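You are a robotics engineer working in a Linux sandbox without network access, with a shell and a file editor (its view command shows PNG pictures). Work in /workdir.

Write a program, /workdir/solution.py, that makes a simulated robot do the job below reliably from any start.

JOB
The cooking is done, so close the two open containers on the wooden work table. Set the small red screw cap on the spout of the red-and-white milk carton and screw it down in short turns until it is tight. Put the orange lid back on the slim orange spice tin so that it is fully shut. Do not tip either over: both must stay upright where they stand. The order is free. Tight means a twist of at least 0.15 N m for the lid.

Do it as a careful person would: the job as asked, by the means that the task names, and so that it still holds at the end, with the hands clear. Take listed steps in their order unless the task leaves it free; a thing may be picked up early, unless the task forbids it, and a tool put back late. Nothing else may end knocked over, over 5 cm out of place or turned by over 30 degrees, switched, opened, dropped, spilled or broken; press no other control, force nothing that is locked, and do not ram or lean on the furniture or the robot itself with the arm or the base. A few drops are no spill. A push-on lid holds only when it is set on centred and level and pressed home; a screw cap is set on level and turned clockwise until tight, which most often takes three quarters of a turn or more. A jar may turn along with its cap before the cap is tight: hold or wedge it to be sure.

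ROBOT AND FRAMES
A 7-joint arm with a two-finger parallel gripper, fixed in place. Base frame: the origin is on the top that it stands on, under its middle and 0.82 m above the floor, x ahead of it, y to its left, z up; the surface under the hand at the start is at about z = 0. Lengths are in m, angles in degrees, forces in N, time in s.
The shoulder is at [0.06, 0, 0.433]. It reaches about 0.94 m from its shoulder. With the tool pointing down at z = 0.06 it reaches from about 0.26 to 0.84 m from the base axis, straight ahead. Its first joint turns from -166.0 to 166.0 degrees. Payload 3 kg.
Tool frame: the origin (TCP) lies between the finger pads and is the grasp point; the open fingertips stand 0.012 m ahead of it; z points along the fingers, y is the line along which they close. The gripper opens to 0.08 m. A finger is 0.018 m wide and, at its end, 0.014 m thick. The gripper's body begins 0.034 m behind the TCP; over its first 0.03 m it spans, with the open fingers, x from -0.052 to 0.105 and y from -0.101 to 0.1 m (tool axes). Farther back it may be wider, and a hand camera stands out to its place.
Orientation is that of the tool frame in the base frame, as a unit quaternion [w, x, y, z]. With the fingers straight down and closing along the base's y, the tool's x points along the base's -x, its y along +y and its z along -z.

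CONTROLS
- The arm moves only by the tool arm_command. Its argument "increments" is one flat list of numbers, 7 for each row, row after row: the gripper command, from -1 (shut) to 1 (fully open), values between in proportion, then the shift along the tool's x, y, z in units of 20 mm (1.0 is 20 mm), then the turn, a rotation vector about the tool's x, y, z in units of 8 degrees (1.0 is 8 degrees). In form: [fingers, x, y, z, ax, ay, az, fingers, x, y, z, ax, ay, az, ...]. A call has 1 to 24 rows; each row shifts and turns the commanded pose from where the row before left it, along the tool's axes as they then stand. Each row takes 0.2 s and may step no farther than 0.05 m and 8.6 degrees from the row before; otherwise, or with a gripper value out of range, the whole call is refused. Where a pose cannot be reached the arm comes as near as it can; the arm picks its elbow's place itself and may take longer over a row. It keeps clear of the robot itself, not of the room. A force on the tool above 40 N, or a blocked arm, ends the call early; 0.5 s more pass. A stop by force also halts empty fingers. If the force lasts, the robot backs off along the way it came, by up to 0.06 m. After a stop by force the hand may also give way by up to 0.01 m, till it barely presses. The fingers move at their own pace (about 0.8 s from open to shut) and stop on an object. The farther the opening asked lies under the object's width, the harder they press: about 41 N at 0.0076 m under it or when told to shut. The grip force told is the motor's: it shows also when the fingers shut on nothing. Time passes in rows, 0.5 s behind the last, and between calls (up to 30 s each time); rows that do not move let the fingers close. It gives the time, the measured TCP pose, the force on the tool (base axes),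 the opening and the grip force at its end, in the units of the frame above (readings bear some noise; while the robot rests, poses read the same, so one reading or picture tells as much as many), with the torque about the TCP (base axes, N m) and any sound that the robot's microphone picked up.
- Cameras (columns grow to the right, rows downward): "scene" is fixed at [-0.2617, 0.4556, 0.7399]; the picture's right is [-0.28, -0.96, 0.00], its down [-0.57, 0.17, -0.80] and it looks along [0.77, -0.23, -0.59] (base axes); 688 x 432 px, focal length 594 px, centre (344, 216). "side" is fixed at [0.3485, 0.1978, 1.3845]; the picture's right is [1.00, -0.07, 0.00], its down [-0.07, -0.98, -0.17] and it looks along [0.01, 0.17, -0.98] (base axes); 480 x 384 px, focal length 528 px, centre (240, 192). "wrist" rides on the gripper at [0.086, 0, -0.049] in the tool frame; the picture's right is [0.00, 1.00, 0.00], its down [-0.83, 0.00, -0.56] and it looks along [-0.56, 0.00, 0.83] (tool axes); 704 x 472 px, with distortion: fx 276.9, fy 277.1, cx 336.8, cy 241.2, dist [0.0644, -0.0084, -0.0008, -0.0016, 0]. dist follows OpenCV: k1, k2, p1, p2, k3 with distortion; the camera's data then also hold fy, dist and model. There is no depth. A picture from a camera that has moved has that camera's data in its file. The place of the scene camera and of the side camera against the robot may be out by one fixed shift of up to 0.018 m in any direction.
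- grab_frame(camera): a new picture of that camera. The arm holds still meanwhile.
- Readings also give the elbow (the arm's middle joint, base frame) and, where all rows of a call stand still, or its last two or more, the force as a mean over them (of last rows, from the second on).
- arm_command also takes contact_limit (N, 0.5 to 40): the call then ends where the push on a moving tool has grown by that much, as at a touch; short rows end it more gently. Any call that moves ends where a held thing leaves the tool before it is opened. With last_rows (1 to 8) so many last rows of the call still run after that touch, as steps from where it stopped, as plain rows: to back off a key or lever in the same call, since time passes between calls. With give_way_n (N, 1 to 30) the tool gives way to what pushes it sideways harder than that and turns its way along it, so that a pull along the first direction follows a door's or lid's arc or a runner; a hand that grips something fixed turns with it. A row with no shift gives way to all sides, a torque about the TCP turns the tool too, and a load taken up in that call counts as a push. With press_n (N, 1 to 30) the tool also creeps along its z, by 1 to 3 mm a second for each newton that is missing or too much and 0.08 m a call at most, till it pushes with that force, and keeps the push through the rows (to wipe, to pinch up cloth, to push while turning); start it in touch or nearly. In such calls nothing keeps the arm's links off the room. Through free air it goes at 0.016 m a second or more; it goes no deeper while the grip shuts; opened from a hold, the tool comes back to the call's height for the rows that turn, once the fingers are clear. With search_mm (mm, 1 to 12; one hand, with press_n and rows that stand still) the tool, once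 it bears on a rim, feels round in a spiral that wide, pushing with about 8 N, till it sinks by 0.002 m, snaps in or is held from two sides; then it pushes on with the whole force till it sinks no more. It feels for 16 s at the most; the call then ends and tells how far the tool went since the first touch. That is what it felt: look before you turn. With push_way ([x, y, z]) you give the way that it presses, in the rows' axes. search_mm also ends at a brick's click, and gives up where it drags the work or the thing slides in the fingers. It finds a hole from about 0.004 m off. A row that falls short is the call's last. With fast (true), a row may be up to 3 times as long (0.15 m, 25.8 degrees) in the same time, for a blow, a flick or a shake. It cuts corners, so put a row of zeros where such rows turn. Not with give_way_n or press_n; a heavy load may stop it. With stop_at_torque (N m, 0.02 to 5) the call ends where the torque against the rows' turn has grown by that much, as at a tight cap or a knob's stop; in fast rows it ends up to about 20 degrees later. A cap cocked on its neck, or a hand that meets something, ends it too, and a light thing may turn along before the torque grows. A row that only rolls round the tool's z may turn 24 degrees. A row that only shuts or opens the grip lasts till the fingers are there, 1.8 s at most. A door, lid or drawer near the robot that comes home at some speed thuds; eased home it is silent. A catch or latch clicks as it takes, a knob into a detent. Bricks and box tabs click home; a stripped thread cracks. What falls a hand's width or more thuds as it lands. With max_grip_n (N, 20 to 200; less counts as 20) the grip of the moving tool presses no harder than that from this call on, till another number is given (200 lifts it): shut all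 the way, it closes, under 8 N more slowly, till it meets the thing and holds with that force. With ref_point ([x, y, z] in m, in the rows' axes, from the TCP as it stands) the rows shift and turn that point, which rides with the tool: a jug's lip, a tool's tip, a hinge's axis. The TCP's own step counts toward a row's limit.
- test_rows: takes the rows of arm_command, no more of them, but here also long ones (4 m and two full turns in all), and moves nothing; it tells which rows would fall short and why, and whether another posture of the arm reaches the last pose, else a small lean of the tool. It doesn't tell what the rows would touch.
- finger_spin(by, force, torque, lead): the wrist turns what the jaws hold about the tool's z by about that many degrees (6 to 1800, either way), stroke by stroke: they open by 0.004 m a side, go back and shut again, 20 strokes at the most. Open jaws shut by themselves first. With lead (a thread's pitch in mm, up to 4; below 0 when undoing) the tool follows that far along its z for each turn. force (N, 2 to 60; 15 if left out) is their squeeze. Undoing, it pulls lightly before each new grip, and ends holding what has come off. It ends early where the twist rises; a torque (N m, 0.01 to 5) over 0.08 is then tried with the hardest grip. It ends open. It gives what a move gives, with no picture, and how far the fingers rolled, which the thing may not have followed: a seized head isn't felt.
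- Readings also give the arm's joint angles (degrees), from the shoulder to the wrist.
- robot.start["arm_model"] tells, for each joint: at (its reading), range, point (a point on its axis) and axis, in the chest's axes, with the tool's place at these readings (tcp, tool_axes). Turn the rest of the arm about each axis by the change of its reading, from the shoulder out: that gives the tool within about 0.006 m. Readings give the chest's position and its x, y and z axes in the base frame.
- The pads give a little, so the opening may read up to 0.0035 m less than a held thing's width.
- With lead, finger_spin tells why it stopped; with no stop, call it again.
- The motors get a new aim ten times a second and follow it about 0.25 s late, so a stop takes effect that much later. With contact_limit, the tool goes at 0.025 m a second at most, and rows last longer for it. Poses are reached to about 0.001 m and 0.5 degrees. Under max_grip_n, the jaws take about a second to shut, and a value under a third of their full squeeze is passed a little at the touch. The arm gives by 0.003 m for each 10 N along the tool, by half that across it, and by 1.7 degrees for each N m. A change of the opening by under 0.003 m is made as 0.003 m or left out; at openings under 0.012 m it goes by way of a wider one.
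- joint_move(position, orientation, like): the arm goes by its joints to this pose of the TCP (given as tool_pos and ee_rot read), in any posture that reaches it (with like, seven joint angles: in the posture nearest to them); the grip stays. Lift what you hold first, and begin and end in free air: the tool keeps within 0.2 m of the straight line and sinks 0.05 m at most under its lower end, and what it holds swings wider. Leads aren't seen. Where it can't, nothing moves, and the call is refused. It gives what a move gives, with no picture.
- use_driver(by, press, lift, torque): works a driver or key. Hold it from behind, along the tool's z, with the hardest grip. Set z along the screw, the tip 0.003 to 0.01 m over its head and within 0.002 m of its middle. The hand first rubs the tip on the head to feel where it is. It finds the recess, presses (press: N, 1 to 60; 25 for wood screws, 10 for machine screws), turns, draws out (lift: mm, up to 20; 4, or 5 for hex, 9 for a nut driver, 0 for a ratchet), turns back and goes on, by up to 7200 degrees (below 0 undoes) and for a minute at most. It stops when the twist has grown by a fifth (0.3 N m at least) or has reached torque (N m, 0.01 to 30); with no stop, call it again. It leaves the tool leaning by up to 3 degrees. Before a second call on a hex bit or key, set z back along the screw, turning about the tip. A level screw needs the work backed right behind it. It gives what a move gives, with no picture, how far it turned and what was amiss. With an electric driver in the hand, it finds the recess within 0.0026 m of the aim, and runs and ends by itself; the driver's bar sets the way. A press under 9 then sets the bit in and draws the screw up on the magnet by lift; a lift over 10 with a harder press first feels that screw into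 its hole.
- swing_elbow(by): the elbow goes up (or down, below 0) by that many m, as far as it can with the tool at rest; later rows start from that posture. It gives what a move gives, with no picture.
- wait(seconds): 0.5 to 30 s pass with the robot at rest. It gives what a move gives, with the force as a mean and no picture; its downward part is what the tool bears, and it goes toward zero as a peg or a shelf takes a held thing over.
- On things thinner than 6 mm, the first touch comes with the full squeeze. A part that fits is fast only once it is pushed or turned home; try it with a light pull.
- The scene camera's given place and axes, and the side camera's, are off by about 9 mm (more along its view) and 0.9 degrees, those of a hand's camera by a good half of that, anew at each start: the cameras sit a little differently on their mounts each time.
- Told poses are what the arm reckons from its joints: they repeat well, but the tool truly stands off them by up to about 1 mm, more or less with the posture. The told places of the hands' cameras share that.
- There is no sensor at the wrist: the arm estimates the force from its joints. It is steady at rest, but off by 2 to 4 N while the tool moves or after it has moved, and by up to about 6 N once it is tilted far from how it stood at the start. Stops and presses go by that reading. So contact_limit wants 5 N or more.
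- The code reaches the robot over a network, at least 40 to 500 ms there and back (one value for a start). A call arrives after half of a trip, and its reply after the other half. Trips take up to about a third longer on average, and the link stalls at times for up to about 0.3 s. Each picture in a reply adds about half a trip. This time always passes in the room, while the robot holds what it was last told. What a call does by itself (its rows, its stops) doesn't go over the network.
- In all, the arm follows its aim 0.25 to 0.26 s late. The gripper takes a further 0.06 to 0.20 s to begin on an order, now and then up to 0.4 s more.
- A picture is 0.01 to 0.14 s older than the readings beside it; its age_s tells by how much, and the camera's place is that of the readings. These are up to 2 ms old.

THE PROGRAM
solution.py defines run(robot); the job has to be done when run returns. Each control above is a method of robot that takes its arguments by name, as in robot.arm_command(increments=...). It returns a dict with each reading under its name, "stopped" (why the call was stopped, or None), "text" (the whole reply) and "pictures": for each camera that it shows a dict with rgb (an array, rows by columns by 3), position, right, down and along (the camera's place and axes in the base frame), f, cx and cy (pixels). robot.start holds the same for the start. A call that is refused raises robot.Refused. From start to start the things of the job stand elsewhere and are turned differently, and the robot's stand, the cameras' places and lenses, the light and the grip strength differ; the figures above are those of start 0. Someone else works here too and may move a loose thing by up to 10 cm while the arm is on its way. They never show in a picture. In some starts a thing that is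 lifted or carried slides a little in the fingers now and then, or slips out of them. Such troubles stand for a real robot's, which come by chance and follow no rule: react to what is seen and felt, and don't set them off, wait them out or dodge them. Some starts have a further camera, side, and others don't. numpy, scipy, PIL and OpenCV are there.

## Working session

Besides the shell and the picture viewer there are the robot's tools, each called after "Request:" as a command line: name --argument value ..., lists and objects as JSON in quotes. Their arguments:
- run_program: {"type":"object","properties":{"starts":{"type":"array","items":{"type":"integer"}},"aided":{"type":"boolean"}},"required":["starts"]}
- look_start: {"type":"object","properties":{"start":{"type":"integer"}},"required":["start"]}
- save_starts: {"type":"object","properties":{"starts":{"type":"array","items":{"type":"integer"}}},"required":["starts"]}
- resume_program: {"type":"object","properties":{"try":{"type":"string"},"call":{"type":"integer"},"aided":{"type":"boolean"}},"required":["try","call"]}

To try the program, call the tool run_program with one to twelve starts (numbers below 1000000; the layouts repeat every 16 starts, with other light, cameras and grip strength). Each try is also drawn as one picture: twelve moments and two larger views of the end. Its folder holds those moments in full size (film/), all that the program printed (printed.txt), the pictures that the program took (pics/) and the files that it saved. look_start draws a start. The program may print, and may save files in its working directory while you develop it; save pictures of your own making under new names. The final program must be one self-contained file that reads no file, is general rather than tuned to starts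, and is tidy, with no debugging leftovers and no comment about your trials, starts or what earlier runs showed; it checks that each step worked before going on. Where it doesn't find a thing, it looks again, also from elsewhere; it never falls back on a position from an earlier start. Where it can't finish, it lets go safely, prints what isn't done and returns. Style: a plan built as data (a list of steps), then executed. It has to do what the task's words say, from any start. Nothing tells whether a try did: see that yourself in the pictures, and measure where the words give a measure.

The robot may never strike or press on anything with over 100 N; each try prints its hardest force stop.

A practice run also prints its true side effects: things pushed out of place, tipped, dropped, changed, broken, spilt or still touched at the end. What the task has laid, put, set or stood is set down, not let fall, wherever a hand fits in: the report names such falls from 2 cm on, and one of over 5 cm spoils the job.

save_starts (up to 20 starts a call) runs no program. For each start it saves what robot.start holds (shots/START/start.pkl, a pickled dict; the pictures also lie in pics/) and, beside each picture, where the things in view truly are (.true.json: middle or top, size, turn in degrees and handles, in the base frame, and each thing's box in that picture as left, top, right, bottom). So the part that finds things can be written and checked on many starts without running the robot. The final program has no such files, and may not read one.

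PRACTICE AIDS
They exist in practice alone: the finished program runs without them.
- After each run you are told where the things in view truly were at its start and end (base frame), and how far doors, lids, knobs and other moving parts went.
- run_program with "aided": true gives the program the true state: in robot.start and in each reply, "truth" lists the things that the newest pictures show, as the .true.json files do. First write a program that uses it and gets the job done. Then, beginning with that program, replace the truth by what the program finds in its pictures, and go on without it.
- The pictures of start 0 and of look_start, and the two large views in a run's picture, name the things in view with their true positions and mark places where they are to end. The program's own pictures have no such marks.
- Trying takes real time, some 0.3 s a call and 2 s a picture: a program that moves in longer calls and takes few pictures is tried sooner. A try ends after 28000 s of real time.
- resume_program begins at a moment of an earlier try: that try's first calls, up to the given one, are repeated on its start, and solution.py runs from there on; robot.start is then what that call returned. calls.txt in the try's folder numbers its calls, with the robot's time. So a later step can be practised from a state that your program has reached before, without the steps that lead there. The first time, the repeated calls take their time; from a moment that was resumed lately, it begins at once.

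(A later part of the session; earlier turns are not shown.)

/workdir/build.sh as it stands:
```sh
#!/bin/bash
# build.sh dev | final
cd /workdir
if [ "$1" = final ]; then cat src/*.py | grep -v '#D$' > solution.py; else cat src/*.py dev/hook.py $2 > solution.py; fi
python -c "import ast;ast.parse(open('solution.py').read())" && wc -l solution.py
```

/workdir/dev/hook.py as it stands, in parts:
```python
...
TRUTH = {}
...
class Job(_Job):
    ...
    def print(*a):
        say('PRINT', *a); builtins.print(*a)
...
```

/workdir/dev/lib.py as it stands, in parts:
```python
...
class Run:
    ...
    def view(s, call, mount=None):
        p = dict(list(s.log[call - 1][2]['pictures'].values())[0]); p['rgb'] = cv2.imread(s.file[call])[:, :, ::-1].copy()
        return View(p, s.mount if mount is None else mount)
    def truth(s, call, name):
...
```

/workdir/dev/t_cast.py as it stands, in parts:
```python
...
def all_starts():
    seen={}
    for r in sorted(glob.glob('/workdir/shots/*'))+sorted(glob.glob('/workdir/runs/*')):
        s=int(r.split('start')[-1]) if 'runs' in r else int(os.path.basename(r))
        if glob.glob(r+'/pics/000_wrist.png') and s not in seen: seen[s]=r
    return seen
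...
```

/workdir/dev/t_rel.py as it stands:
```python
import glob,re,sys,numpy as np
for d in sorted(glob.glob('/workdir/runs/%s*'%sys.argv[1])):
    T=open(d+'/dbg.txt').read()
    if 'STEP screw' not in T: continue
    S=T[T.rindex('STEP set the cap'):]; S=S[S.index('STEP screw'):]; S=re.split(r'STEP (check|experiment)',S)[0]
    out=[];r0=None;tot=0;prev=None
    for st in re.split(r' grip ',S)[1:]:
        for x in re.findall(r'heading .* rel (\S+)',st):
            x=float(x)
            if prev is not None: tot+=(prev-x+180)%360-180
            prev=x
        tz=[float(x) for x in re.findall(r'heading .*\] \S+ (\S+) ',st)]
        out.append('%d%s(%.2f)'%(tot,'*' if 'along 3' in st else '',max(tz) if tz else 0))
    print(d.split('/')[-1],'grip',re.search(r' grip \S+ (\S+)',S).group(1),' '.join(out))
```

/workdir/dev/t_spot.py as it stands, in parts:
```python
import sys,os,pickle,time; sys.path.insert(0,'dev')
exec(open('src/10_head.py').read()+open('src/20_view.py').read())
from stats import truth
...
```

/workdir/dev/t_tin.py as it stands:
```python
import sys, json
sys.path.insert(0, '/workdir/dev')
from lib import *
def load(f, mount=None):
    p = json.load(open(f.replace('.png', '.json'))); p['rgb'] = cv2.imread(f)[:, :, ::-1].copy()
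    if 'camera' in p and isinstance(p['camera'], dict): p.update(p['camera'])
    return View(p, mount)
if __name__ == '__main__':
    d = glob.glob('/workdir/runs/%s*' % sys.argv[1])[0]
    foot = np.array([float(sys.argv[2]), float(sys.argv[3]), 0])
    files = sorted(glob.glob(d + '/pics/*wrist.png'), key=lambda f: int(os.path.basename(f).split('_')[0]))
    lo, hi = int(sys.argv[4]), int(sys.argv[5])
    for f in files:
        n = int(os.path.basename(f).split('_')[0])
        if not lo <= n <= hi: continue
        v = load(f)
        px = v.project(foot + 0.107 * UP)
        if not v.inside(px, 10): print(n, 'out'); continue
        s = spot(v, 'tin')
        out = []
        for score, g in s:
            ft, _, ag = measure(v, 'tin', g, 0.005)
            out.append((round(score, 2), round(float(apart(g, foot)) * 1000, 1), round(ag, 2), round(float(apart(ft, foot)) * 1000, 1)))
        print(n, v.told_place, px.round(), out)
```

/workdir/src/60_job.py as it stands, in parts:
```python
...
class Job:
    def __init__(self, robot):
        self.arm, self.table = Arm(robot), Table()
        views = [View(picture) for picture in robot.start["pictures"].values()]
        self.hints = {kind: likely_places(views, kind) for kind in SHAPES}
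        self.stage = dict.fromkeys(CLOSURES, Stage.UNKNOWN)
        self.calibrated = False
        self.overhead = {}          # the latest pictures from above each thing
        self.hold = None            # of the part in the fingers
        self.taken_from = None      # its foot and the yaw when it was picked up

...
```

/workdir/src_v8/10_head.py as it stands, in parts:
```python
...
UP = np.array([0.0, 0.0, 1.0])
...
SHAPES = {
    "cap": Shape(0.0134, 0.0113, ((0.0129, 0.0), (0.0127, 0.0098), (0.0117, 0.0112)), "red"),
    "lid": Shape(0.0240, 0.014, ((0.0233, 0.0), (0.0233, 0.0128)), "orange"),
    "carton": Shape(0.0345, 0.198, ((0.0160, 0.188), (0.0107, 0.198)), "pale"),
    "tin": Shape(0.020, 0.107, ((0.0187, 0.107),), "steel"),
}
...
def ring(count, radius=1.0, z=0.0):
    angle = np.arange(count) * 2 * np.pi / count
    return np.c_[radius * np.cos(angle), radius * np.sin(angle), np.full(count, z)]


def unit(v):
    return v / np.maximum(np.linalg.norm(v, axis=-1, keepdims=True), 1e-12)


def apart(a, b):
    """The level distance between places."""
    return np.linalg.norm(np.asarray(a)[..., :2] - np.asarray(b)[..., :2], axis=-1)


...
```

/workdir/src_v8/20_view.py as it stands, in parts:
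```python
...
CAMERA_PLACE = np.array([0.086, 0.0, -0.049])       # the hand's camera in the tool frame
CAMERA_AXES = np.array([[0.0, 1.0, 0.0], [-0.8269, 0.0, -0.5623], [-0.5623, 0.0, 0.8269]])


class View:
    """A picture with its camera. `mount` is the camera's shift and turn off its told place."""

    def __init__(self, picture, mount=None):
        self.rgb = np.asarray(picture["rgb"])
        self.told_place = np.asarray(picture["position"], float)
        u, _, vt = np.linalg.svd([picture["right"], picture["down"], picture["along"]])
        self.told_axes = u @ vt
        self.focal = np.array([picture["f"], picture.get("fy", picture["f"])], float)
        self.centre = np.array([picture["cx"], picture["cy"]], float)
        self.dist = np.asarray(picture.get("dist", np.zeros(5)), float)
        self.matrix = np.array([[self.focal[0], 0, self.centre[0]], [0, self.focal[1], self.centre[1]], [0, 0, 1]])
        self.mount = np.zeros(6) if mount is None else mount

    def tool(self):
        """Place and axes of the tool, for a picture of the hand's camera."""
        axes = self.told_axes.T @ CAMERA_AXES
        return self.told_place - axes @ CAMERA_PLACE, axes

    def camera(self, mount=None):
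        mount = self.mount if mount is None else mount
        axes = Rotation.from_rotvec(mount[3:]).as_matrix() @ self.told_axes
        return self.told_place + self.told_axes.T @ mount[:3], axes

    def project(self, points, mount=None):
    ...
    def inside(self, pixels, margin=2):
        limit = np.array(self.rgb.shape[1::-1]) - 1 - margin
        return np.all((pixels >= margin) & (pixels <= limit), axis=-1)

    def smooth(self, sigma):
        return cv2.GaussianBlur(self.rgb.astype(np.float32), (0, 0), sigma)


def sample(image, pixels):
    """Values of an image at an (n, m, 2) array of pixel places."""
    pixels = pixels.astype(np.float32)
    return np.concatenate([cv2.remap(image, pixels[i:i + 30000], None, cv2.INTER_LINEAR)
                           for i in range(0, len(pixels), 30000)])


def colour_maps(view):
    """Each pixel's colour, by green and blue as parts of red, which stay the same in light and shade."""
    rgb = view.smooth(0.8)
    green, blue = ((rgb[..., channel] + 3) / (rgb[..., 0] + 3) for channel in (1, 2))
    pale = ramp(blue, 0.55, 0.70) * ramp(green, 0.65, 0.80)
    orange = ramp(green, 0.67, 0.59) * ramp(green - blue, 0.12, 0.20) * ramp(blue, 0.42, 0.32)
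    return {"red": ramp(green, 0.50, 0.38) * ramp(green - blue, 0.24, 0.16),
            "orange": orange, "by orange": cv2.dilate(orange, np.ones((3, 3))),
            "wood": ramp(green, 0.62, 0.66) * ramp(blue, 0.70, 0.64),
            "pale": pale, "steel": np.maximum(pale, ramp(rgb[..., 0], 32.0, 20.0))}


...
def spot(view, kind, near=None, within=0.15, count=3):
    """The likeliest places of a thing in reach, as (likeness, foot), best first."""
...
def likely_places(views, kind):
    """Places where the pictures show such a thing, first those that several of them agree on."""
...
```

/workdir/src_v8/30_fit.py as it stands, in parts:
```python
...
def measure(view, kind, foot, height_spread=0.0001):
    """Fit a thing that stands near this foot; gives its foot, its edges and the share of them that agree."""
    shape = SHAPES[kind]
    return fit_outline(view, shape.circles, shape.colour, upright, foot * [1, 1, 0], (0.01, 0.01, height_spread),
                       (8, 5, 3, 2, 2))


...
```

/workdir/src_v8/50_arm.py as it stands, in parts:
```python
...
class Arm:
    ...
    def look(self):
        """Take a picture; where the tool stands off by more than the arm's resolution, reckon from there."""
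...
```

View /workdir/v/a.png

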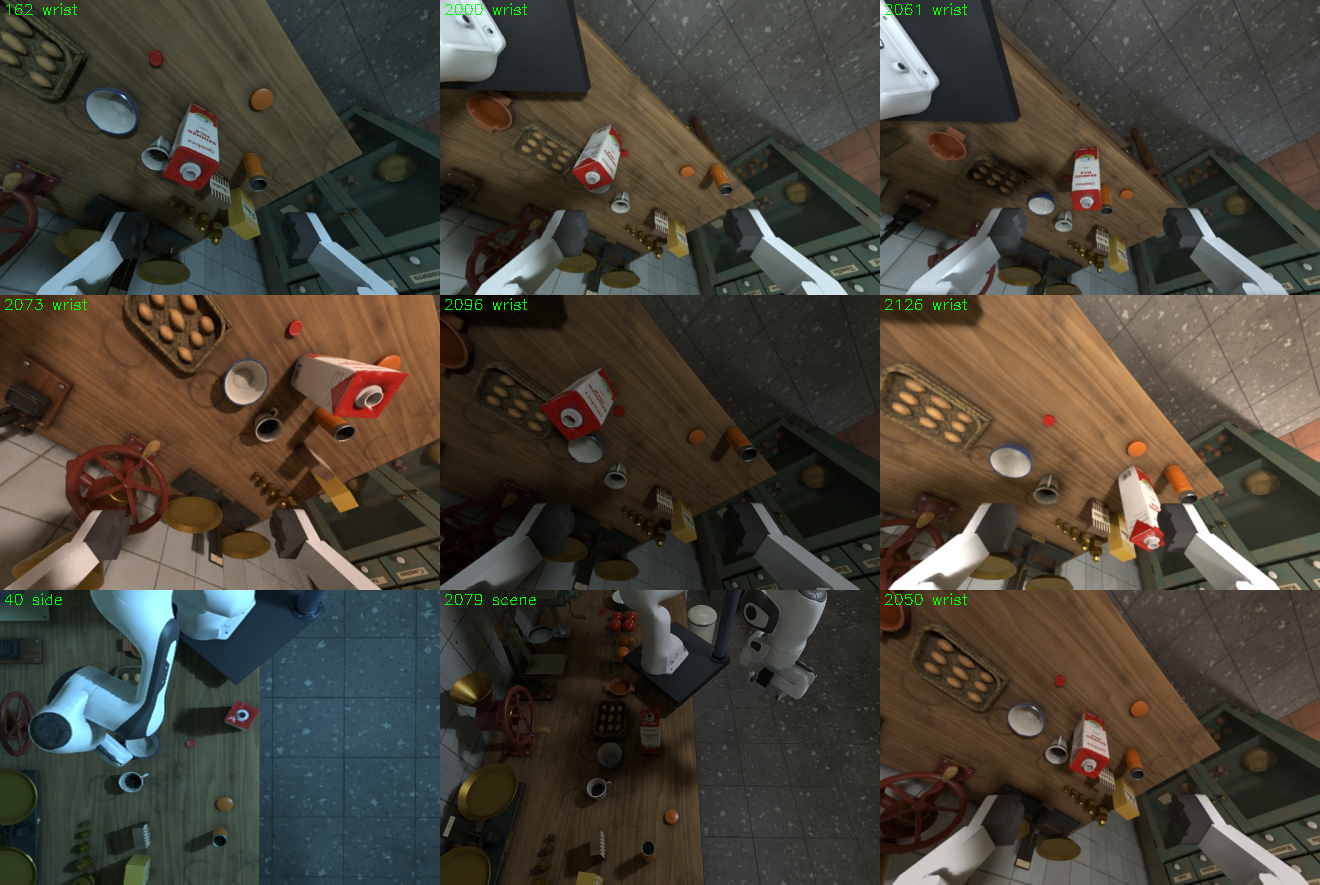

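```bash
cd /workdir && cat > dev/t_wb.py <<'EOF'
import sys
sys.path.insert(0, '/workdir/dev')
from t_cast import *
S=all_starts()
def things(r):
    out={}
    for f in glob.glob(r+'/pics/000_*.true.json'):
        for t in json.load(open(f))['things']: out.setdefault(t['name'],t)
    return out
def col(v,pts,sm):
    px=v.project(np.array(pts)); ok=v.inside(px)
    if ok.mean()<0.9: return np.full(3,np.nan)
    return np.median(sample(sm,px[None])[0],0)
def wood_ref(v,q=(0.1,0.4)):
    pts=np.vstack([ring(int(600*r),r) for r in np.arange(0.3,0.8,0.01)]); pts=pts[pts[:,0]>0]
    px=v.project(pts); px=px[v.inside(px)]
    c=sample(v.smooth(1.5),px[None])[0]+1
    c=c[c.sum(1)>0.6*np.median(c.sum(1))]
    w=c[:,2]/c[:,0]; lo,hi=np.quantile(w,q)
    c=c[(w>=lo)&(w<=hi)]
    return np.median(c/c[:,:1],0)*np.median(c[:,0])
def finger_ref(v):
    place,axes=v.tool()
    sm=v.smooth(1.0); H,W=sm.shape[:2]
    c=np.vstack([sm[int(H*.87):,int(W*.15):int(W*.26)].reshape(-1,3),sm[int(H*.87):,int(W*.74):int(W*.85)].reshape(-1,3)])
    c=c[c.max(1)<245]; c=c[c.sum(1)>np.median(c.sum(1))]
    return np.median(c/c[:,:1],0)*np.median(c[:,0])
if __name__=='__main__':
    rows={}
    for s,r in S.items():
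        if 'shots' not in r: continue
        T=things(r); v=load(r+'/pics/000_wrist.png'); sm=v.smooth(0.8)
        Tw={t['name']:t for t in json.load(open(r+'/pics/000_wrist.true.json'))['things']}
        d={'woodref':wood_ref(v),'finger':finger_ref(v)}
        for name,kind in (('cinnamon tin lid','lid'),('lid','cap'),('milk carton','carton'),('cinnamon tin','tin')):
            d[kind]=np.full(3,np.nan)
            if name in Tw:
                g=np.array(Tw[name]['centre'])*[1,1,0]
                ft,_,ag=measure(v,kind,g,0.005)
                if ag<0.6: continue
                if kind=='tin':
                    sight=unit(ft-v.camera()[0]); ac=unit(np.cross(sight,UP)); fr=np.cross(ac,UP)
                    d[kind]=col(v,[ft+0.02*(s_*ac+np.sqrt(1-s_*s_)*fr)+z*UP for s_ in(-.4,0,.4) for z in (0.02,0.04,0.06)],sm)
                elif kind=='carton': d[kind]=col(v,ft+ring(12,0.026,0.185),sm)
                else: d[kind]=col(v,ft+ring(12,SHAPES[kind].radius*0.6,SHAPES[kind].height),sm)
        rows[s]=d
    pickle.dump(rows,open('/tmp/wb.pkl','wb'))
    for ref in (None,'finger','woodref'):
        print('ref',ref)
        for k in ('finger','woodref','lid','tin','cap','carton'):
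            a=np.array([d[k]/d[k][0]/(1 if ref is None else d[ref]/d[ref][0]) for d in rows.values()])[:,1:]
            b=np.array([d[k][0]/(1 if ref is None else d[ref][0]) for d in rows.values()])
            a=a[~np.isnan(a[:,0])]; b=b[~np.isnan(b)]
            print('  %-8s n=%d g/r'%(k,len(a)),np.quantile(a[:,0],[0,.05,.5,.95,1]).round(2),' b/r',np.quantile(a[:,1],[0,.05,.5,.95,1]).round(2),' R',np.quantile(b,[0,.05,.5,.95,1]).round(2))
EOF
python dev/t_wb.py
```

```text
ref None
  finger   n=256 g/r [0.89 0.95 0.99 1.05 1.11]  b/r [0.74 0.84 0.94 1.06 1.14]  R [ 55.72  86.81 151.83 215.58 230.49]
  woodref  n=256 g/r [0.66 0.71 0.75 0.79 0.84]  b/r [0.39 0.41 0.47 0.54 0.6 ]  R [ 42.62  73.64  91.26 113.75 139.67]
  lid      n=66 g/r [0.48 0.49 0.52 0.56 0.59]  b/r [0.16 0.17 0.21 0.25 0.29]  R [ 95.6  134.25 163.94 193.18 227.21]
  tin      n=186 g/r [0.2  0.4  0.5  0.76 0.82]  b/r [0.06 0.08 0.14 0.55 0.62]  R [ 57.39  81.64 128.75 171.07 189.09]
  cap      n=120 g/r [0.18 0.2  0.25 0.32 0.5 ]  b/r [0.12 0.15 0.2  0.28 0.46]  R [ 56.82  93.31 141.69 173.97 204.24]
  carton   n=138 g/r [0.14 0.18 0.23 0.39 0.54]  b/r [0.1  0.12 0.17 0.31 0.5 ]  R [ 52.53  67.16 144.56 179.79 211.71]
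ref finger
  finger   n=256 g/r [1. 1. 1. 1. 1.]  b/r [1. 1. 1. 1. 1.]  R [1. 1. 1. 1. 1.]
  woodref  n=256 g/r [0.72 0.74 0.75 0.77 0.78]  b/r [0.44 0.47 0.49 0.55 0.61]  R [0.26 0.42 0.59 1.06 1.35]
  lid      n=66 g/r [0.5  0.51 0.52 0.55 0.56]  b/r [0.18 0.19 0.22 0.26 0.27]  R [0.54 0.75 0.98 1.94 2.23]
  tin      n=186 g/r [0.21 0.44 0.5  0.75 0.84]  b/r [0.07 0.09 0.15 0.57 0.65]  R [0.33 0.5  0.82 1.37 1.94]
  cap      n=120 g/r [0.18 0.21 0.25 0.32 0.51]  b/r [0.13 0.16 0.21 0.3  0.52]  R [0.35 0.6  0.94 1.69 1.84]
  carton   n=138 g/r [0.14 0.19 0.23 0.39 0.5 ]  b/r [0.09 0.13 0.18 0.33 0.46]  R [0.28 0.4  0.85 1.47 1.89]
ref woodref
  finger   n=256 g/r [1.29 1.3  1.33 1.35 1.38]  b/r [1.65 1.83 2.02 2.13 2.25]  R [0.74 0.94 1.7  2.38 3.85]
  woodref  n=256 g/r [1. 1. 1. 1. 1.]  b/r [1. 1. 1. 1. 1.]  R [1. 1. 1. 1. 1.]
  lid      n=66 g/r [0.68 0.68 0.7  0.72 0.73]  b/r [0.39 0.4  0.44 0.49 0.53]  R [1.44 1.55 1.73 1.84 1.93]
  tin      n=186 g/r [0.28 0.58 0.67 1.   1.13]  b/r [0.14 0.17 0.29 1.13 1.35]  R [0.65 0.9  1.39 1.82 2.52]
  cap      n=120 g/r [0.24 0.28 0.33 0.42 0.67]  b/r [0.29 0.33 0.41 0.58 0.96]  R [0.73 1.29 1.55 1.65 1.69]
  carton   n=138 g/r [0.19 0.25 0.3  0.52 0.68]  b/r [0.2  0.27 0.35 0.66 0.91]  R [0.65 0.78 1.59 1.93 2.65]
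```

```bash
cd /workdir && sed -n 1,75p src/50_arm.py; cat dev/hook.py | head -70
```

```text
# ---------------------------------------------------------------- moving

TRAVEL = 0.27       # the tool crosses the table at this height or above
TOUCH = 6.0         # a push of this size counts as a touch
GIVE = 0.00025      # the tool is sent this much lower for each newton of push that is missing


def raised(pose, by):
    return pose + np.array([0.0, 0.0, by, 0.0, 0.0])


def at_height(pose, z):
    return raised(pose, z - pose[2])


def toward_middle(pose):
    """The level shift that brings a pose into the middle of the reach, where the hand can turn and lean any way."""
    radius = np.hypot(*pose[:2])
    return np.r_[pose[:2] * (np.clip(radius, 0.46, 0.70) / radius - 1), 0.0, 0.0, 0.0]


def yaws_at(place, sweep=0.0, step=2.5):
    """The yaws over a place from which the wrist's range allows a clockwise turn by `sweep`."""
    return azimuth(place) + np.arange(sweep - 95.0, 196.0, step)


class Arm:
    """Sends the tool through poses of the base frame. `pose` is where it was sent, `seen` where a look found it."""

    def __init__(self, robot):
        self.robot, self.build, self.reading = robot, Build(robot.start), robot.start
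        self.pose, self.seen, self.axes = np.zeros(5), np.zeros(5), np.eye(3)
        self.opening, self.mount, self.unloaded, self.sounds = 0.08, np.zeros(6), 0.0, []
        self.look()

    def look(self):
        """Take a picture; where the tool stands off by more than the arm's resolution, reckon from there."""
        reply = self.robot.grab_frame(camera="wrist")
        self.sounds.append(str(reply.get("heard", "")))
        view = View(reply["pictures"]["wrist"], self.mount)
        (place, axes), joints = view.tool(), self.reading["joint angles"]
        self.seen = np.r_[place, yaw_and_lean(axes, joints[0] + joints[2] - joints[6])]
        shifted, sunk = apart(self.seen, self.pose) > 0.0009, abs(place[2] - self.pose[2]) > 0.0007
        turned = Rotation.from_matrix(axes @ self.axes.T).magnitude() > np.radians(0.7)
        self.pose = np.where([shifted, shifted, sunk, turned, turned], self.seen, self.pose)
        self.axes = axes if turned else self.axes
        return view

    def send(self, poses, **options):
        """Go through the poses, one row each; False if the arm stopped on its way."""
        for first in range(0, len(poses), 24):
            rows = []
            for pose in poses[first:first + 24]:
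                axes = tool_axes(*pose[3:])
                rows += [self.opening / 0.04 - 1, *((pose - self.pose)[:3] @ self.axes / 0.02),
                         *(Rotation.from_matrix(self.axes.T @ axes).as_rotvec(degrees=True) / 8)]
                self.pose, self.axes = pose, axes
            self.reading = self.robot.arm_command(increments=[round(float(x), 5) for x in rows], **options)
            self.sounds.append(str(self.reading.get("heard", "")))
            if self.reading["stopped"] or np.linalg.norm(self.reading["tool_pos"] - self.pose[:3]) > 0.008:
                say("   stopped:", (self.reading["stopped"] or self.reading["text"].split("elbow")[1])[:150], self.reading["tool_pos"], self.pose, self.reading["wrist_force"]) #D
                self.look()
                return False
        return True

    def go_through(self, poses, **options):
        if not self.send(poses, **options):
            raise Trouble(f"the arm did not get there: {self.reading['stopped'] or 'out of reach'}")

    def go(self, goal, step=0.04, angle=8.0, rests=0, **options):
        self.go_through([*line(self.pose, goal, step, angle), *[goal] * rests], **options)

    def take_posture(self):


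# ---- development only
import pickle, time, traceback
np.set_printoptions(precision=4, suppress=True, linewidth=200)
TRUTH = {}
NAMES = {'carton': 'milk carton', 'tin': 'cinnamon tin', 'cap': 'lid', 'lid': 'cinnamon tin lid'}
LOG = []
LINES = []
def say(*a):
    LINES.append('[%d] ' % len(LOG) + ' '.join(str(x) for x in a))
def err(kind, foot):
    t = TRUTH.get(NAMES[kind])
    return '' if t is None else 'err %s' % np.round((np.array(foot[:2]) - t['centre'][:2]) * 1000, 1)
def near_truth(kind, foot):
    t = TRUTH.get(NAMES[kind])
    return t is not None and apart(foot, t['centre']) < 0.02
def true_hold(kind, view):
    t = TRUTH.get(NAMES[kind])
    if t is None: return ''
    p, R = view.tool()
    return 'true mid %s tilt %s' % (np.round((np.array(t['centre']) - p) @ R * 1000, 1), t.get('tilt'))
def seat_error(kind):
    t, c = TRUTH.get(NAMES[kind]), TRUTH.get(NAMES[CLOSURES[kind].container])
    if t is None or c is None: return ''
    return 'part %s tilt %s cont %s yaw %s tilt %s rel %s' % (t['centre'], t.get('tilt'), c['centre'][:2], c['yaw'], c.get('tilt'), (t['yaw'] - c['yaw'] + 180) % 360 - 180)
WATCH = {}
def watch(rep):
    for t in rep.get('truth', []) or []:
        key = t['name']
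        if key not in NAMES.values() and ('almond' in key or 'centre' not in t): continue
        if 'centre' not in t: continue
        c = np.array(t['centre']); held = False
        if 'tool_pos' in rep and key in ('lid', 'cinnamon tin lid'):
            q = rep['ee_rot']; R = Rotation.from_quat([q[1], q[2], q[3], q[0]]).as_matrix()
            rel = (c - rep['tool_pos']) @ R
            held = np.linalg.norm(rel) < 0.03 and rep['gripper_force'] > 10
            if held:
                now = np.r_[rel * 1000, wrap(t['yaw'] - yaw_and_lean(R, 0)[0], 360), t['tilt'], yaw_and_lean(R, 0)[1]]
                old = WATCH.get(key + 'h')
                if old is not None and c[2] > 0.02 and (np.abs(now - old)[:3].max() > 2.2 or abs(wrap(now[3] - old[3], 360)) > 5): say('   TRUE SLIDE', key, old.round(1), '->', now.round(1), 'z', c[2])
                WATCH[key + 'h'] = now; WATCH[key] = c; continue
            WATCH.pop(key + 'h', None)
        elif key in ('lid', 'cinnamon tin lid') and key + 'h' in WATCH: continue
        if key in WATCH and np.linalg.norm(WATCH[key] - c) > 0.008 and key in (*NAMES.values(), 'glazed bowl', 'green-banded coffee cup', 'chocolate box', 'noodle box'): say('   TRUE MOVE', key, WATCH[key], '->', c, 'tilt', t.get('tilt'))
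        WATCH[key] = c
class Tap:
    def __init__(s, robot):
        s._r = robot; s.start = robot.start; s.Refused = robot.Refused; s._note(robot.start)
    def _note(s, rep):
        for t in rep.get('truth', []) or []: TRUTH[t['name']] = t
    def __getattr__(s, name):
        def call(**k):
            rep = getattr(s._r, name)(**k); s._note(rep)
            slim = {a: b for a, b in rep.items() if a != 'pictures'}
            slim['pictures'] = {c: {a: b for a, b in p.items() if a != 'rgb'} for c, p in rep.get('pictures', {}).items()}
            LOG.append((name, k, slim))
            if rep.get('heard'): say('   HEARD', rep['heard'])
            watch(rep)
            return rep
        return call
_run, _Job = run, Job
JOBS = []
class Job(_Job):
    def __init__(s, robot):
        _Job.__init__(s, robot); JOBS.append(s)
def run(robot):
    import builtins
    global print
    def print(*a):
```

```bash
cd /workdir && python - <<'EOF'
import re
p='src/20_view.py'; s=open(p).read()
s=s.replace('''[-0.5623, 0.0, 0.8269]])
''','''[-0.5623, 0.0, 0.8269]])
WOOD = np.array([92.0, 69.0, 43.0])                 # the table's colour, in a picture without cast and well exposed
''',1)
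s=s.replace('''    """A picture with its camera. `mount` is the camera's shift and turn off its told place."""

    def __init__(self, picture, mount=None):
        self.rgb = np.asarray(picture["rgb"])
''','''    """A picture with its camera. `gains` correct its colours; `mount` is its shift and turn off its told place."""

    def __init__(self, picture, gains=1.0, mount=None):
        self.rgb = np.asarray(picture["rgb"], np.float32) * np.float32(gains)
''',1)
s=s.replace("cv2.GaussianBlur(self.rgb.astype(np.float32), (0, 0), sigma)","cv2.GaussianBlur(self.rgb, (0, 0), sigma)")
s=s.replace('''def colour_maps(view):''','''def colour_gains(picture):
    """Factors for red, green and blue that undo a camera's cast and exposure, judged by the table's wood.

    The wood is the warmest wide stretch that the picture shows within the arm's reach.
    """
    view, places = View(picture), np.vstack([ring(int(600 * radius), radius) for radius in np.arange(0.3, 0.8, 0.01)])
    pixels = view.project(places[places[:, 0] > 0])
    pixels = pixels[view.inside(pixels)]
    if len(pixels) < 200:
        return np.ones(3)
    colours = sample(view.smooth(1.5), pixels[None])[0] + 1
    lit = colours[colours.sum(1) > 0.6 * np.median(colours.sum(1))]
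    wood = lit[np.argsort(lit[:, 2] / lit[:, 0])[len(lit) // 10:2 * len(lit) // 5]]
    return WOOD / (np.median(wood / wood[:, :1], 0) * np.median(wood[:, 0]))


def colour_maps(view):''',1)
open(p,'w').write(s)
p='src/50_arm.py'; s=open(p).read()
s=s.replace('''0.0, []
        self.look()
''','''0.0, []
        self.gains = colour_gains(robot.grab_frame(camera="wrist")["pictures"]["wrist"])
        self.look()
''',1)
s=s.replace('View(reply["pictures"]["wrist"], self.mount)','View(reply["pictures"]["wrist"], self.gains, self.mount)')
open(p,'w').write(s)
p='src/60_job.py'; s=open(p).read()
s=s.replace('[View(picture) for picture in robot.start','[View(picture, colour_gains(picture)) for picture in robot.start')
open(p,'w').write(s)
EOF
sed -i 's/return View(p, s.mount if mount is None else mount)/return View(p, getattr(s, "gains", 1.0), s.mount if mount is None else mount)/' dev/lib.py
sed -i 's/^def load(f, mount=None):/def load(f, mount=None, gains=1.0):/; s/return View(p, mount)/return View(p, colour_gains(p) if gains is None else gains, mount)/' dev/t_tin.py
sed -n 70,100p dev/hook.py
cat > dev/t_wb2.py <<'EOF'
import sys
sys.path.insert(0, '/workdir/dev')
from t_wb import *
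from multiprocessing import Pool
NAMES = {'carton': 'milk carton', 'tin': 'cinnamon tin', 'cap': 'lid', 'lid': 'cinnamon tin lid'}
layout={}
for s,r in S.items():
    if 'shots' in r:
        for k,t in things(r).items(): layout.setdefault(s%16,{}).setdefault(k,t)
def one(s):
    cv2.setNumThreads(1)
    r=S[s]; out={}; gains={}
    for g in (1.0,None):
        vs=[load(f,gains=g) for f in sorted(glob.glob(r+'/pics/000_*.png'))]
        for k,n in NAMES.items():
            t=layout[s%16].get(n)
            if t is None: continue
            h=likely_places(vs,k)
            out[g,k]=next((i for i,p in enumerate(h) if apart(p,t['centre'])<0.06),3)
    for f in sorted(glob.glob(r+'/pics/000_*.png')):
        p=json.load(open(f.replace('.png','.json'))); p['rgb']=cv2.imread(f)[:,:,::-1]
        gains[f[-9:-4].strip('_')]=colour_gains(p)
    return s,out,gains
if __name__=='__main__':
    res=Pool(4).map(one,list(S))
    for g in (1.0,None):
        for k in NAMES: print(g,k,np.bincount([o[g,k] for s,o,_ in res if (g,k) in o],minlength=4))
    for cam in ('wrist','scene','side'):
        a=np.array([[s,g[cam][0],g[cam][1]/g[cam][0],g[cam][2]/g[cam][0]] for s,_,g in res])
        for k in (1,2,3):
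            o=np.argsort(a[:,k]); print(cam,k,np.quantile(a[:,k],[.05,.5,.95]).round(2),[(int(a[i,0]),round(float(a[i,k]),2)) for i in np.r_[o[:4],o[-4:]]])
EOF
nproc; time python dev/t_wb2.py
```

```text
    def print(*a):
        say('PRINT', *a); builtins.print(*a)
    t0 = time.process_time()
    try:
        _run(Tap(robot))
    except Exception:
        say(traceback.format_exc()); builtins.print(traceback.format_exc())
    finally:
        say('cpu', time.process_time() - t0)
        open('dbg.txt', 'w').write('\n'.join(LINES) + '\n')
        j = JOBS[-1] if JOBS else None
        pickle.dump(dict(log=LOG, mount=j and j.arm.mount, clutter=j and j.table.clutter, feet=j and j.table.feet), open('log.pkl', 'wb'))
2
1.0 carton [299   0   0   0]
1.0 tin [297   2   0   0]
1.0 cap [296   2   1   0]
1.0 lid [274   6   0   0]
None carton [299   0   0   0]
None tin [298   1   0   0]
None cap [297   2   0   0]
None lid [273   6   0   1]
wrist 1 [0.81 1.   1.25] [(2126, 0.66), (2008, 0.68), (65, 0.73), (108, 0.77), (4, 1.54), (2165, 1.54), (2096, 2.04), (3, 2.16)]
wrist 2 [0.95 1.   1.06] [(162, 0.78), (2000, 0.89), (2131, 0.91), (2021, 0.91), (102, 1.08), (2066, 1.09), (2051, 1.1), (2073, 1.14)]
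wrist 3 [0.87 1.   1.12] [(162, 0.65), (2183, 0.78), (2000, 0.81), (2131, 0.82), (2083, 1.17), (2073, 1.18), (2051, 1.18), (2105, 1.19)]
scene 1 [0.77 1.01 1.59] [(108, 0.61), (2126, 0.63), (2108, 0.67), (2190, 0.67), (2163, 1.97), (2112, 2.07), (2041, 2.09), (2079, 2.28)]
scene 2 [0.95 1.   1.07] [(38, 0.88), (2065, 0.9), (2154, 0.91), (17, 0.92), (2140, 1.09), (999999, 1.1), (2133, 1.11), (2175, 1.11)]
scene 3 [0.87 0.99 1.15] [(38, 0.78), (2190, 0.81), (2089, 0.81), (15, 0.81), (2069, 1.19), (2175, 1.19), (83, 1.22), (2034, 1.23)]
side 1 [0.78 0.99 1.37] [(2138, 0.54), (2173, 0.67), (108, 0.68), (2181, 0.68), (2165, 1.7), (4, 1.87), (2196, 1.9), (2061, 2.21)]
side 2 [0.94 1.   1.05] [(40, 0.61), (2180, 0.77), (48, 0.89), (2007, 0.9), (2155, 1.09), (2096, 1.1), (2128, 1.1), (2051, 1.11)]
side 3 [0.86 0.97 1.09] [(40, 0.43), (2180, 0.53), (2079, 0.81), (2144, 0.81), (2197, 1.14), (47, 1.17), (2155, 1.18), (2051, 1.2)]
real	1m6.057s
user	1m55.058s
sys	0m14.478s
```

```bash
cd /workdir && sed -i 's/mount=j and j.arm.mount, /mount=j and j.arm.mount, gains=j and j.arm.gains, /' dev/hook.py && ./build.sh dev && cat dev/sum.sh && cat > /tmp/d.py <<'EOF'
import sys
sys.path.insert(0, '/workdir/dev')
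from t_tin import *
d='/workdir/runs/042_start162/pics/'
p=json.load(open(d+'000_wrist.json')); p['rgb']=cv2.imread(d+'000_wrist.png')[:,:,::-1]
g=colour_gains(p); print(g)
foot=np.array([0.619,0.479,0]); lid=np.array([0.453,0.481,0])
for n in (401,404,407,409,411,413,415,417,424,433):
    v=load(d+'%d_wrist.png'%n,gains=g)
    print(n,[[(round(s,2),round(float(apart(f,ft))*1000),round(float(measure(v,k,f,0.005)[2]),2)) for s,f in spot(v,k)] for k,ft in (('tin',foot),('lid',lid))])
EOF
python /tmp/d.py
```

```text
1578 solution.py
#!/bin/bash
# sum.sh RUNPREFIX : short digest of each try
cd /workdir
for d in runs/$1*; do echo "== $d"; grep -E 'PRINT|TRUE|SLID|HEARD|Traceback|Error|calibrated|grasp|lowered|regrip|check|cpu|stopped' $d/dbg.txt | grep -v 'as much as was asked' | cut -c1-${2:-170}; done
[1.4918 1.1572 0.9633]
401 [[(1.0, 2, 0.89), (0.18, 170, 0.0)], [(0.74, 1, 0.8), (0.34, 164, 0.4), (0.28, 166, 0.2)]]
404 [[(1.0, 3, 0.87), (0.18, 175, 0.0)], [(0.75, 1, 0.79), (0.27, 166, 0.0), (0.26, 185, 0.23)]]
407 [[(1.0, 2, 0.84), (0.28, 168, 0.0), (0.24, 192, 0.0)], [(0.79, 2, 0.84), (0.57, 164, 0.3), (0.36, 152, 0.17)]]
409 [[(1.0, 6, 0.87)], [(0.94, 1, 0.92), (0.6, 166, 0.49), (0.44, 199, 0.45)]]
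411 [[(1.0, 3, 0.97)], [(0.78, 2, 0.95), (0.3, 154, 0.12)]]
413 [[(1.0, 4, 0.92)], [(0.77, 3, 0.75), (0.38, 167, 0.42)]]
415 [[(1.0, 2, 0.89)], [(0.79, 4, 0.8), (0.61, 168, 0.33), (0.2, 147, 0.0)]]
417 [[(1.0, 5, 0.92), (0.29, 287, 0.0)], [(0.95, 1, 0.85), (0.58, 176, 0.38), (0.41, 204, 0.54)]]
424 [[(1.0, 11, 0.86), (0.52, 54, 0.0)], [(1.0, 5, 0.85), (0.58, 168, 0.41), (0.52, 216, 0.4)]]
433 [[(0.47, 694, 0.0), (0.3, 53, 0.0), (0.26, 697, 0.14)], [(0.98, 1, 0.99), (0.55, 813, 0.38), (0.51, 225, 0.37)]]
```

Request:
run_program --starts '[162,2073,2096,2126,2000,2165]' --aided true

```text
start 162: the program ran to its end; ended at 389 s after 465 calls; force stops 0; side effects: none; picture: runs/053_start162/film.png
truly, at the start (base frame, m): milk carton middle [0.506, 0.337, 0.099], turned -120.0 degrees; cinnamon tin middle [0.619, 0.479, 0.054], turned 134.0 degrees; cinnamon tin lid middle [0.453, 0.481, 0.007], turned 135.0 degrees; lid middle [0.375, 0.262, 0.006], turned 135.0 degrees; green-banded coffee cup middle [0.574, 0.239, 0.029], turned 165.0 degrees; glazed bowl middle [0.47, 0.166, 0.025], turned -42.0 degrees; chocolate box middle [0.689, 0.385, 0.05], turned -127.0 degrees; unshelled almond middle [0.366, 0.082, 0.015], turned -131.0 degrees
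truly, at the end (base frame, m): milk carton middle [0.507, 0.335, 0.099], turned -119.0 degrees; cinnamon tin middle [0.619, 0.479, 0.054], turned 134.0 degrees; cinnamon tin lid middle [0.619, 0.479, 0.103], turned 113.0 degrees; lid middle [0.507, 0.335, 0.196], turned -68.0 degrees; chocolate box middle [0.689, 0.385, 0.05], turned -127.0 degrees; noodle box middle [0.781, 0.463, 0.06], turned -141.0 degrees; green-banded coffee cup middle [0.574, 0.239, 0.029], turned 165.0 degrees; brass weight middle [0.845, 0.301, 0.022], turned -135.0 degrees; brass weight middle [0.813, 0.269, 0.018], turned -135.0 degrees; brass weight middle [0.884, 0.339, 0.03], turned -135.0 degrees; brass weight middle [0.788, 0.244, 0.014], turned -135.0 degrees; brass weight middle [0.93, 0.385, 0.038], turned -135.0 degrees; glazed bowl middle [0.47, 0.166, 0.025], turned -42.0 degrees
truly, parts that move: left table drawer slides from 0 (shut) to 328 (open) mm: 0 at the start, 0 to 0 on the way, 0 at the end; coffee mill wheel turns from 0 (shut) to 360 (open) degrees: 0 at the start, 0 to 0 on the way, 0 at the end
Could not pick up the lid: the arm did not get there: stopped in row 5: the held thing left the tool; the commanded pose is now the measured one
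Both containers are closed.

start 2073: the program ran to its end; ended at 392 s after 457 calls; force stops 0; side effects: none; picture: runs/053_start2073/film.png
truly, at the start (base frame, m): milk carton middle [0.421, 0.284, 0.099], turned 86.0 degrees; cinnamon tin middle [0.53, 0.348, 0.054], turned 157.0 degrees; coffee mill wheel middle [0.598, -0.117, 0.183], turned to 0.0 degrees (shut 0.0, open 360.0); glazed bowl middle [0.435, 0.131, 0.025], turned -42.0 degrees; unshelled almond middle [0.382, -0.002, 0.015], turned -135.0 degrees; unshelled almond middle [0.354, 0.025, 0.015], turned -137.0 degrees; unshelled almond middle [0.33, 0.047, 0.015], turned -131.0 degrees; unshelled almond middle [0.345, -0.036, 0.015], turned -131.0 degrees; unshelled almond middle [0.322, -0.012, 0.015], turned -145.0 degrees; unshelled almond middle [0.296, 0.012, 0.015], turned -131.0 degrees; almond basket middle [0.322, -0.011, 0.015], turned -135.0 degrees; unshelled almond middle [0.29, -0.045, 0.015], turned -143.0 degrees; unshelled almond middle [0.313, -0.072, 0.015], turned -143.0 degrees; unshelled almond middle [0.264, -0.018, 0.015], turned -126.0 degrees; green-banded coffee cup middle [0.538, 0.204, 0.029], turned 165.0 degrees; lid middle [0.339, 0.226, 0.006], turned 135.0 degrees
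truly, at the end (base frame, m): milk carton middle [0.417, 0.285, 0.099], turned 85.0 degrees; cinnamon tin middle [0.53, 0.349, 0.054], turned 160.0 degrees; lid middle [0.417, 0.285, 0.196], turned -88.0 degrees; cinnamon tin lid middle [0.53, 0.349, 0.103], turned 86.0 degrees; chocolate box middle [0.654, 0.35, 0.05], turned -127.0 degrees; green-banded coffee cup middle [0.538, 0.204, 0.029], turned 165.0 degrees; noodle box middle [0.746, 0.428, 0.06], turned -141.0 degrees; glazed bowl middle [0.435, 0.131, 0.025], turned -42.0 degrees; brass weight middle [0.753, 0.209, 0.014], turned -135.0 degrees; brass weight middle [0.778, 0.233, 0.018], turned -135.0 degrees; brass weight middle [0.81, 0.265, 0.022], turned -135.0 degrees; brass weight middle [0.849, 0.304, 0.03], turned -135.0 degrees
truly, parts that move: coffee mill wheel turns from 0 (shut) to 360 (open) degrees: 0 at the start, 0 to 0 on the way, 0 at the end
Could not pick up the cap: the cap sits askew in the fingers
Both containers are closed.

start 2096: the program ran to its end; ended at 457 s after 390 calls; force stops 0; side effects: none; picture: runs/053_start2096/film.png
truly, at the start (base frame, m): milk carton middle [0.311, 0.219, 0.099], turned -156.0 degrees; cinnamon tin middle [0.445, 0.582, 0.054], turned -165.0 degrees; lid middle [0.375, 0.262, 0.006], turned 135.0 degrees
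truly, at the end (base frame, m): milk carton middle [0.308, 0.219, 0.099], turned -157.0 degrees; cinnamon tin middle [0.444, 0.581, 0.054], turned -166.0 degrees; cinnamon tin lid middle [0.444, 0.581, 0.103], turned 141.0 degrees; chocolate box middle [0.689, 0.385, 0.05], turned -127.0 degrees; lid middle [0.308, 0.219, 0.196], turned -149.0 degrees; noodle box middle [0.781, 0.463, 0.06], turned -141.0 degrees
truly, parts that move: left table drawer slides from 0 (shut) to 328 (open) mm: 0 at the start, 0 to 0 on the way, 0 at the end
Both containers are closed.

start 2126: the program ran to its end; ended at 404 s after 454 calls; force stops 0; side effects: none; picture: runs/053_start2126/film.png
truly, at the start (base frame, m): milk carton middle [0.561, 0.489, 0.099], turned 49.0 degrees; cinnamon tin middle [0.531, 0.595, 0.054], turned 88.0 degrees; lid middle [0.375, 0.262, 0.006], turned 135.0 degrees; cinnamon tin lid middle [0.453, 0.481, 0.007], turned 135.0 degrees; glazed bowl middle [0.47, 0.166, 0.025], turned -42.0 degrees; unshelled almond middle [0.366, 0.082, 0.015], turned -131.0 degrees; unshelled almond middle [0.331, 0.048, 0.015], turned -131.0 degrees; unshelled almond middle [0.389, 0.06, 0.015], turned -137.0 degrees; green-banded coffee cup middle [0.574, 0.239, 0.029], turned 165.0 degrees
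truly, at the end (base frame, m): milk carton middle [0.558, 0.49, 0.099], turned 49.0 degrees; cinnamon tin middle [0.53, 0.594, 0.054], turned 88.0 degrees; lid middle [0.558, 0.49, 0.196], turned -151.0 degrees; cinnamon tin lid middle [0.53, 0.594, 0.103], turned 53.0 degrees; chocolate box middle [0.689, 0.385, 0.05], turned -127.0 degrees; noodle box middle [0.781, 0.463, 0.06], turned -141.0 degrees
Both containers are closed.

start 2000: the program ran to its end; ended at 370 s after 428 calls; force stops 0; side effects: none; picture: runs/053_start2000/film.png
truly, at the start (base frame, m): milk carton middle [0.311, 0.219, 0.099], turned -156.0 degrees; cinnamon tin middle [0.445, 0.582, 0.054], turned -165.0 degrees
truly, at the end (base frame, m): milk carton middle [0.31, 0.216, 0.099], turned -156.0 degrees; cinnamon tin middle [0.444, 0.581, 0.054], turned -166.0 degrees; cinnamon tin lid middle [0.444, 0.581, 0.103], turned 140.0 degrees; lid middle [0.31, 0.216, 0.196], turned -135.0 degrees; chocolate box middle [0.689, 0.385, 0.05], turned -127.0 degrees; noodle box middle [0.781, 0.463, 0.06], turned -141.0 degrees
truly, parts that move: left table drawer slides from 0 (shut) to 328 (open) mm: 0 at the start, 0 to 0 on the way, 0 at the end
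Both containers are closed.

start 2165: the program ran to its end; ended at 377 s after 417 calls; force stops 0; side effects: none; picture: runs/053_start2165/film.png
truly, at the start (base frame, m): milk carton middle [0.197, 0.322, 0.099], turned -152.0 degrees; cinnamon tin middle [0.602, 0.488, 0.054], turned -18.0 degrees; cinnamon tin lid middle [0.453, 0.481, 0.007], turned 135.0 degrees
truly, at the end (base frame, m): milk carton middle [0.195, 0.32, 0.099], turned -153.0 degrees; cinnamon tin middle [0.602, 0.488, 0.054], turned -19.0 degrees; cinnamon tin lid middle [0.602, 0.488, 0.103], turned 127.0 degrees; chocolate box middle [0.689, 0.385, 0.05], turned -127.0 degrees; noodle box middle [0.781, 0.463, 0.06], turned -141.0 degrees; green-banded coffee cup middle [0.574, 0.239, 0.029], turned 165.0 degrees; brass weight middle [0.845, 0.301, 0.022], turned -135.0 degrees; brass weight middle [0.813, 0.269, 0.018], turned -135.0 degrees; brass weight middle [0.884, 0.339, 0.03], turned -135.0 degrees; brass weight middle [0.788, 0.244, 0.014], turned -135.0 degrees; brass weight middle [0.93, 0.385, 0.038], turned -135.0 degrees; glazed bowl middle [0.47, 0.166, 0.025], turned -42.0 degrees
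truly, parts that move: left table drawer slides from 0 (shut) to 328 (open) mm: 0 at the start, 0 to 0 on the way, 0 at the end
Both containers are closed.
```

```bash
cd /workdir && python dev/t_rel.py 053; for s in 162 2073; do echo == $s; grep -E 'PRINT|TRUE|SLID|in hand' runs/053_start$s/dbg.txt | cut -c1-170; done; grep -h -E "weak" runs/053_*/dbg.txt | wc -l;  grep -h -E "close " runs/053_*/dbg.txt | cut -c1-75 | head -30
```

```text
053_start162 grip 22.0 101(-119.00) 201(-119.00) 271(-119.00) 271*(-120.00) 270*(-120.00) 271*(-120.00) 271*(-119.00)
053_start2000 grip 20.7 101(-156.00) 202(-156.00) 270(-156.00) 270*(175.00) 271*(177.00) 270*(179.00) 270*(178.00)
053_start2073 grip 28.0 98(86.00) 199(86.00) 270(86.00) 270*(86.00) 270*(85.00) 271*(86.00) 270*(85.00)
053_start2096 grip 28.9 99(-156.00) 199(-157.00) 270(-157.00) 270*(179.00) 270*(179.00) 270*(-157.00) 270*(178.00)
053_start2126 grip 33.8 100(49.00) 200(48.00) 268(48.00) 269*(49.00) 269*(49.00) 269*(49.00) 269*(49.00)
053_start2165 grip 27.6 98(-152.00) 196(-152.00) 269(-152.00) 269*(179.00) 269*(-152.00) 269*(-153.00) 269*(-152.00)
== 162
[48]    in hand -0.13 1.0 true mid [-0.9  0.   7.9] tilt 0
[52]    in hand -0.06 0.95 true mid [-0.5  0.4  8.2] tilt 0
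[394] PRINT Could not pick up the lid: the arm did not get there: stopped in row 5: the held thing left the tool; the commanded pose is now the measured one
[421]    in hand 0.53 0.92 true mid [-0.1  0.7  6.7] tilt 0
[425]    in hand 0.52 0.89 true mid [0.2 0.6 6.8] tilt 0
[465] PRINT Both containers are closed.
== 2073
[67]    in hand 0.18 0.71 true mid [-0.   0.1  7.5] tilt 0
[67] PRINT Could not pick up the cap: the cap sits askew in the fingers
[97]    in hand 0.28 0.7 true mid [-0.7 -0.1  8.4] tilt 0
[103]    in hand 0.25 1.0 true mid [-0.6 -0.   7.7] tilt 0
[411]    in hand 0.24 0.95 true mid [ 0.5 -0.4  8.6] tilt 0
[417]    in hand 0.24 1.0 true mid [ 0.2 -0.5  7.6] tilt 0
[457] PRINT Both containers are closed.
8
[38]    close cap [ 0.3739  0.2612 -0.    ] 1.0 err [-1.1 -0.8] tool [ 0.37
[40]    close cap [ 0.3749  0.2617 -0.    ] 1.0 err [-0.1 -0.3] tool [ 0.37
[42]    close cap [ 0.3747  0.2616 -0.    ] 1.0 err [-0.3 -0.4] tool [ 0.37
[44]    close cap [ 0.3745  0.2613 -0.    ] 0.57 err [-0.5 -0.7] tool [ 0.3
[52]    close carton [0.5059 0.3371 0.    ] 0.97 err [-0.1  0.1] tool [ 0.5
[384]    close lid [ 0.4525  0.4803 -0.    ] 0.95 err [-0.5 -0.7] tool [ 0.
[386]    close lid [ 0.4529  0.4807 -0.    ] 0.88 err [-0.1 -0.3] tool [ 0.
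[388]    close lid [ 0.4529  0.4811 -0.    ] 0.71 err [-0.1  0.1] tool [ 0.
[390]    close lid [ 0.453   0.4809 -0.    ] 0.68 err [ 0.  -0.1] tool [ 0.
[411]    close lid [ 0.454   0.4777 -0.    ] 0.93 err [-0.  -0.3] tool [ 0.
[413]    close lid [ 0.4537  0.4781 -0.    ] 0.83 err [-0.3  0.1] tool [ 0.
[415]    close lid [ 0.454   0.4782 -0.    ] 0.55 err [-0.   0.2] tool [ 0.
[417]    close lid [ 0.4542  0.4787 -0.    ] 0.45 err [0.2 0.7] tool [ 0.45
[425]    close tin [0.6185 0.4785 0.    ] 0.57 err [-0.5 -0.5] tool [ 0.617
[34]    close cap [0.3731 0.2606 0.    ] 0.91 err [-1.9 -1.4] tool [  0.362
[36]    close cap [ 0.373   0.2608 -0.    ] 0.99 err [-2.  -1.2] tool [  0.
[38]    close cap [ 0.373   0.2612 -0.    ] 0.88 err [-2.  -0.8] tool [  0.
[40]    close cap [ 0.3732  0.2618 -0.    ] 0.79 err [-1.8 -0.2] tool [  0.
[55]    close cap [ 0.5005  0.3609 -0.    ] 0.96 err [-1.5 -0.1] tool [ 0.4
[57]    close cap [ 0.5008  0.3594 -0.    ] 0.99 err [-1.2 -1.6] tool [ 0.5
[59]    close cap [ 0.5007  0.3592 -0.    ] 0.5 err [-1.3 -1.8] tool [ 0.50
[61]    close cap [ 0.4996  0.3575 -0.    ] 0.48 err [-2.4 -3.5] tool [ 0.5
[69]    close carton [ 0.3109  0.2192 -0.    ] 1.0 err [-0.1  0.2] tool [ 0
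[81]    close carton [ 0.3109  0.2192 -0.    ] 0.99 err [-0.1  0.2] tool [ 
[95]    close carton [ 0.3109  0.2191 -0.    ] 0.99 err [-0.1  0.1] tool [ 
[376]    close lid [ 0.451   0.4802 -0.    ] 0.86 err [-2.  -0.8] tool [ 0.
[378]    close lid [ 0.4515  0.4803 -0.    ] 0.48 err [-1.5 -0.7] tool [ 0.
[380]    close lid [ 0.4526  0.4806 -0.    ] 0.47 err [-0.4 -0.4] tool [ 0.
[382]    close lid [ 0.453   0.4787 -0.    ] 0.46 err [-0.  -2.3] tool [ 0.
[390]    close tin [ 0.4438  0.5812 -0.    ] 0.56 err [-1.2 -0.8] tool [ 0.
```

```bash
cd /workdir && cat > dev/spoil.py <<'EOF'

# ---- development only: degrade the pictures
_Tap = Tap
MODES = {(229, 286): ('cyan', (0.62, 1.0, 1.45), 0, 0), (197, 322): ('warm', (1.35, 1.0, 0.68), 0, 0), (421, 284): ('bright', (1.9, 1.9, 1.9), 0, 0),
         (506, 337): ('dark', (0.35, 0.35, 0.35), 0, 1.5), (561, 489): ('blur', (1, 1, 1), 1.3, 1.0), (188, 256): ('grain', (1, 1, 1), 0, 6.0)}
class Tap(_Tap):
    def __init__(s, robot):
        _Tap.__init__(s, robot)
        c = TRUTH['milk carton']['centre']
        s.mode = min(MODES.items(), key=lambda kv: np.hypot(kv[0][0] - c[0] * 1000, kv[0][1] - c[1] * 1000))[1]
        print('mode', s.mode); s.spoil(s.start)
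    def spoil(s, rep):
        p = rep.get('pictures', {}).get('wrist')
        if p is None: return
        im = np.asarray(p['rgb'], np.float32) * np.float32(s.mode[1])
        if s.mode[2]: im = cv2.GaussianBlur(im, (0, 0), s.mode[2])
        if s.mode[3]: im = im + np.random.normal(0, s.mode[3], im.shape)
        p['rgb'] = np.clip(im.round(), 0, 255).astype(np.uint8)
    def __getattr__(s, name):
        inner = _Tap.__getattr__(s, name)
        def call(**k):
            rep = inner(**k); s.spoil(rep); return rep
        return call
EOF
./build.sh dev dev/spoil.py
```

```text
1601 solution.py
```

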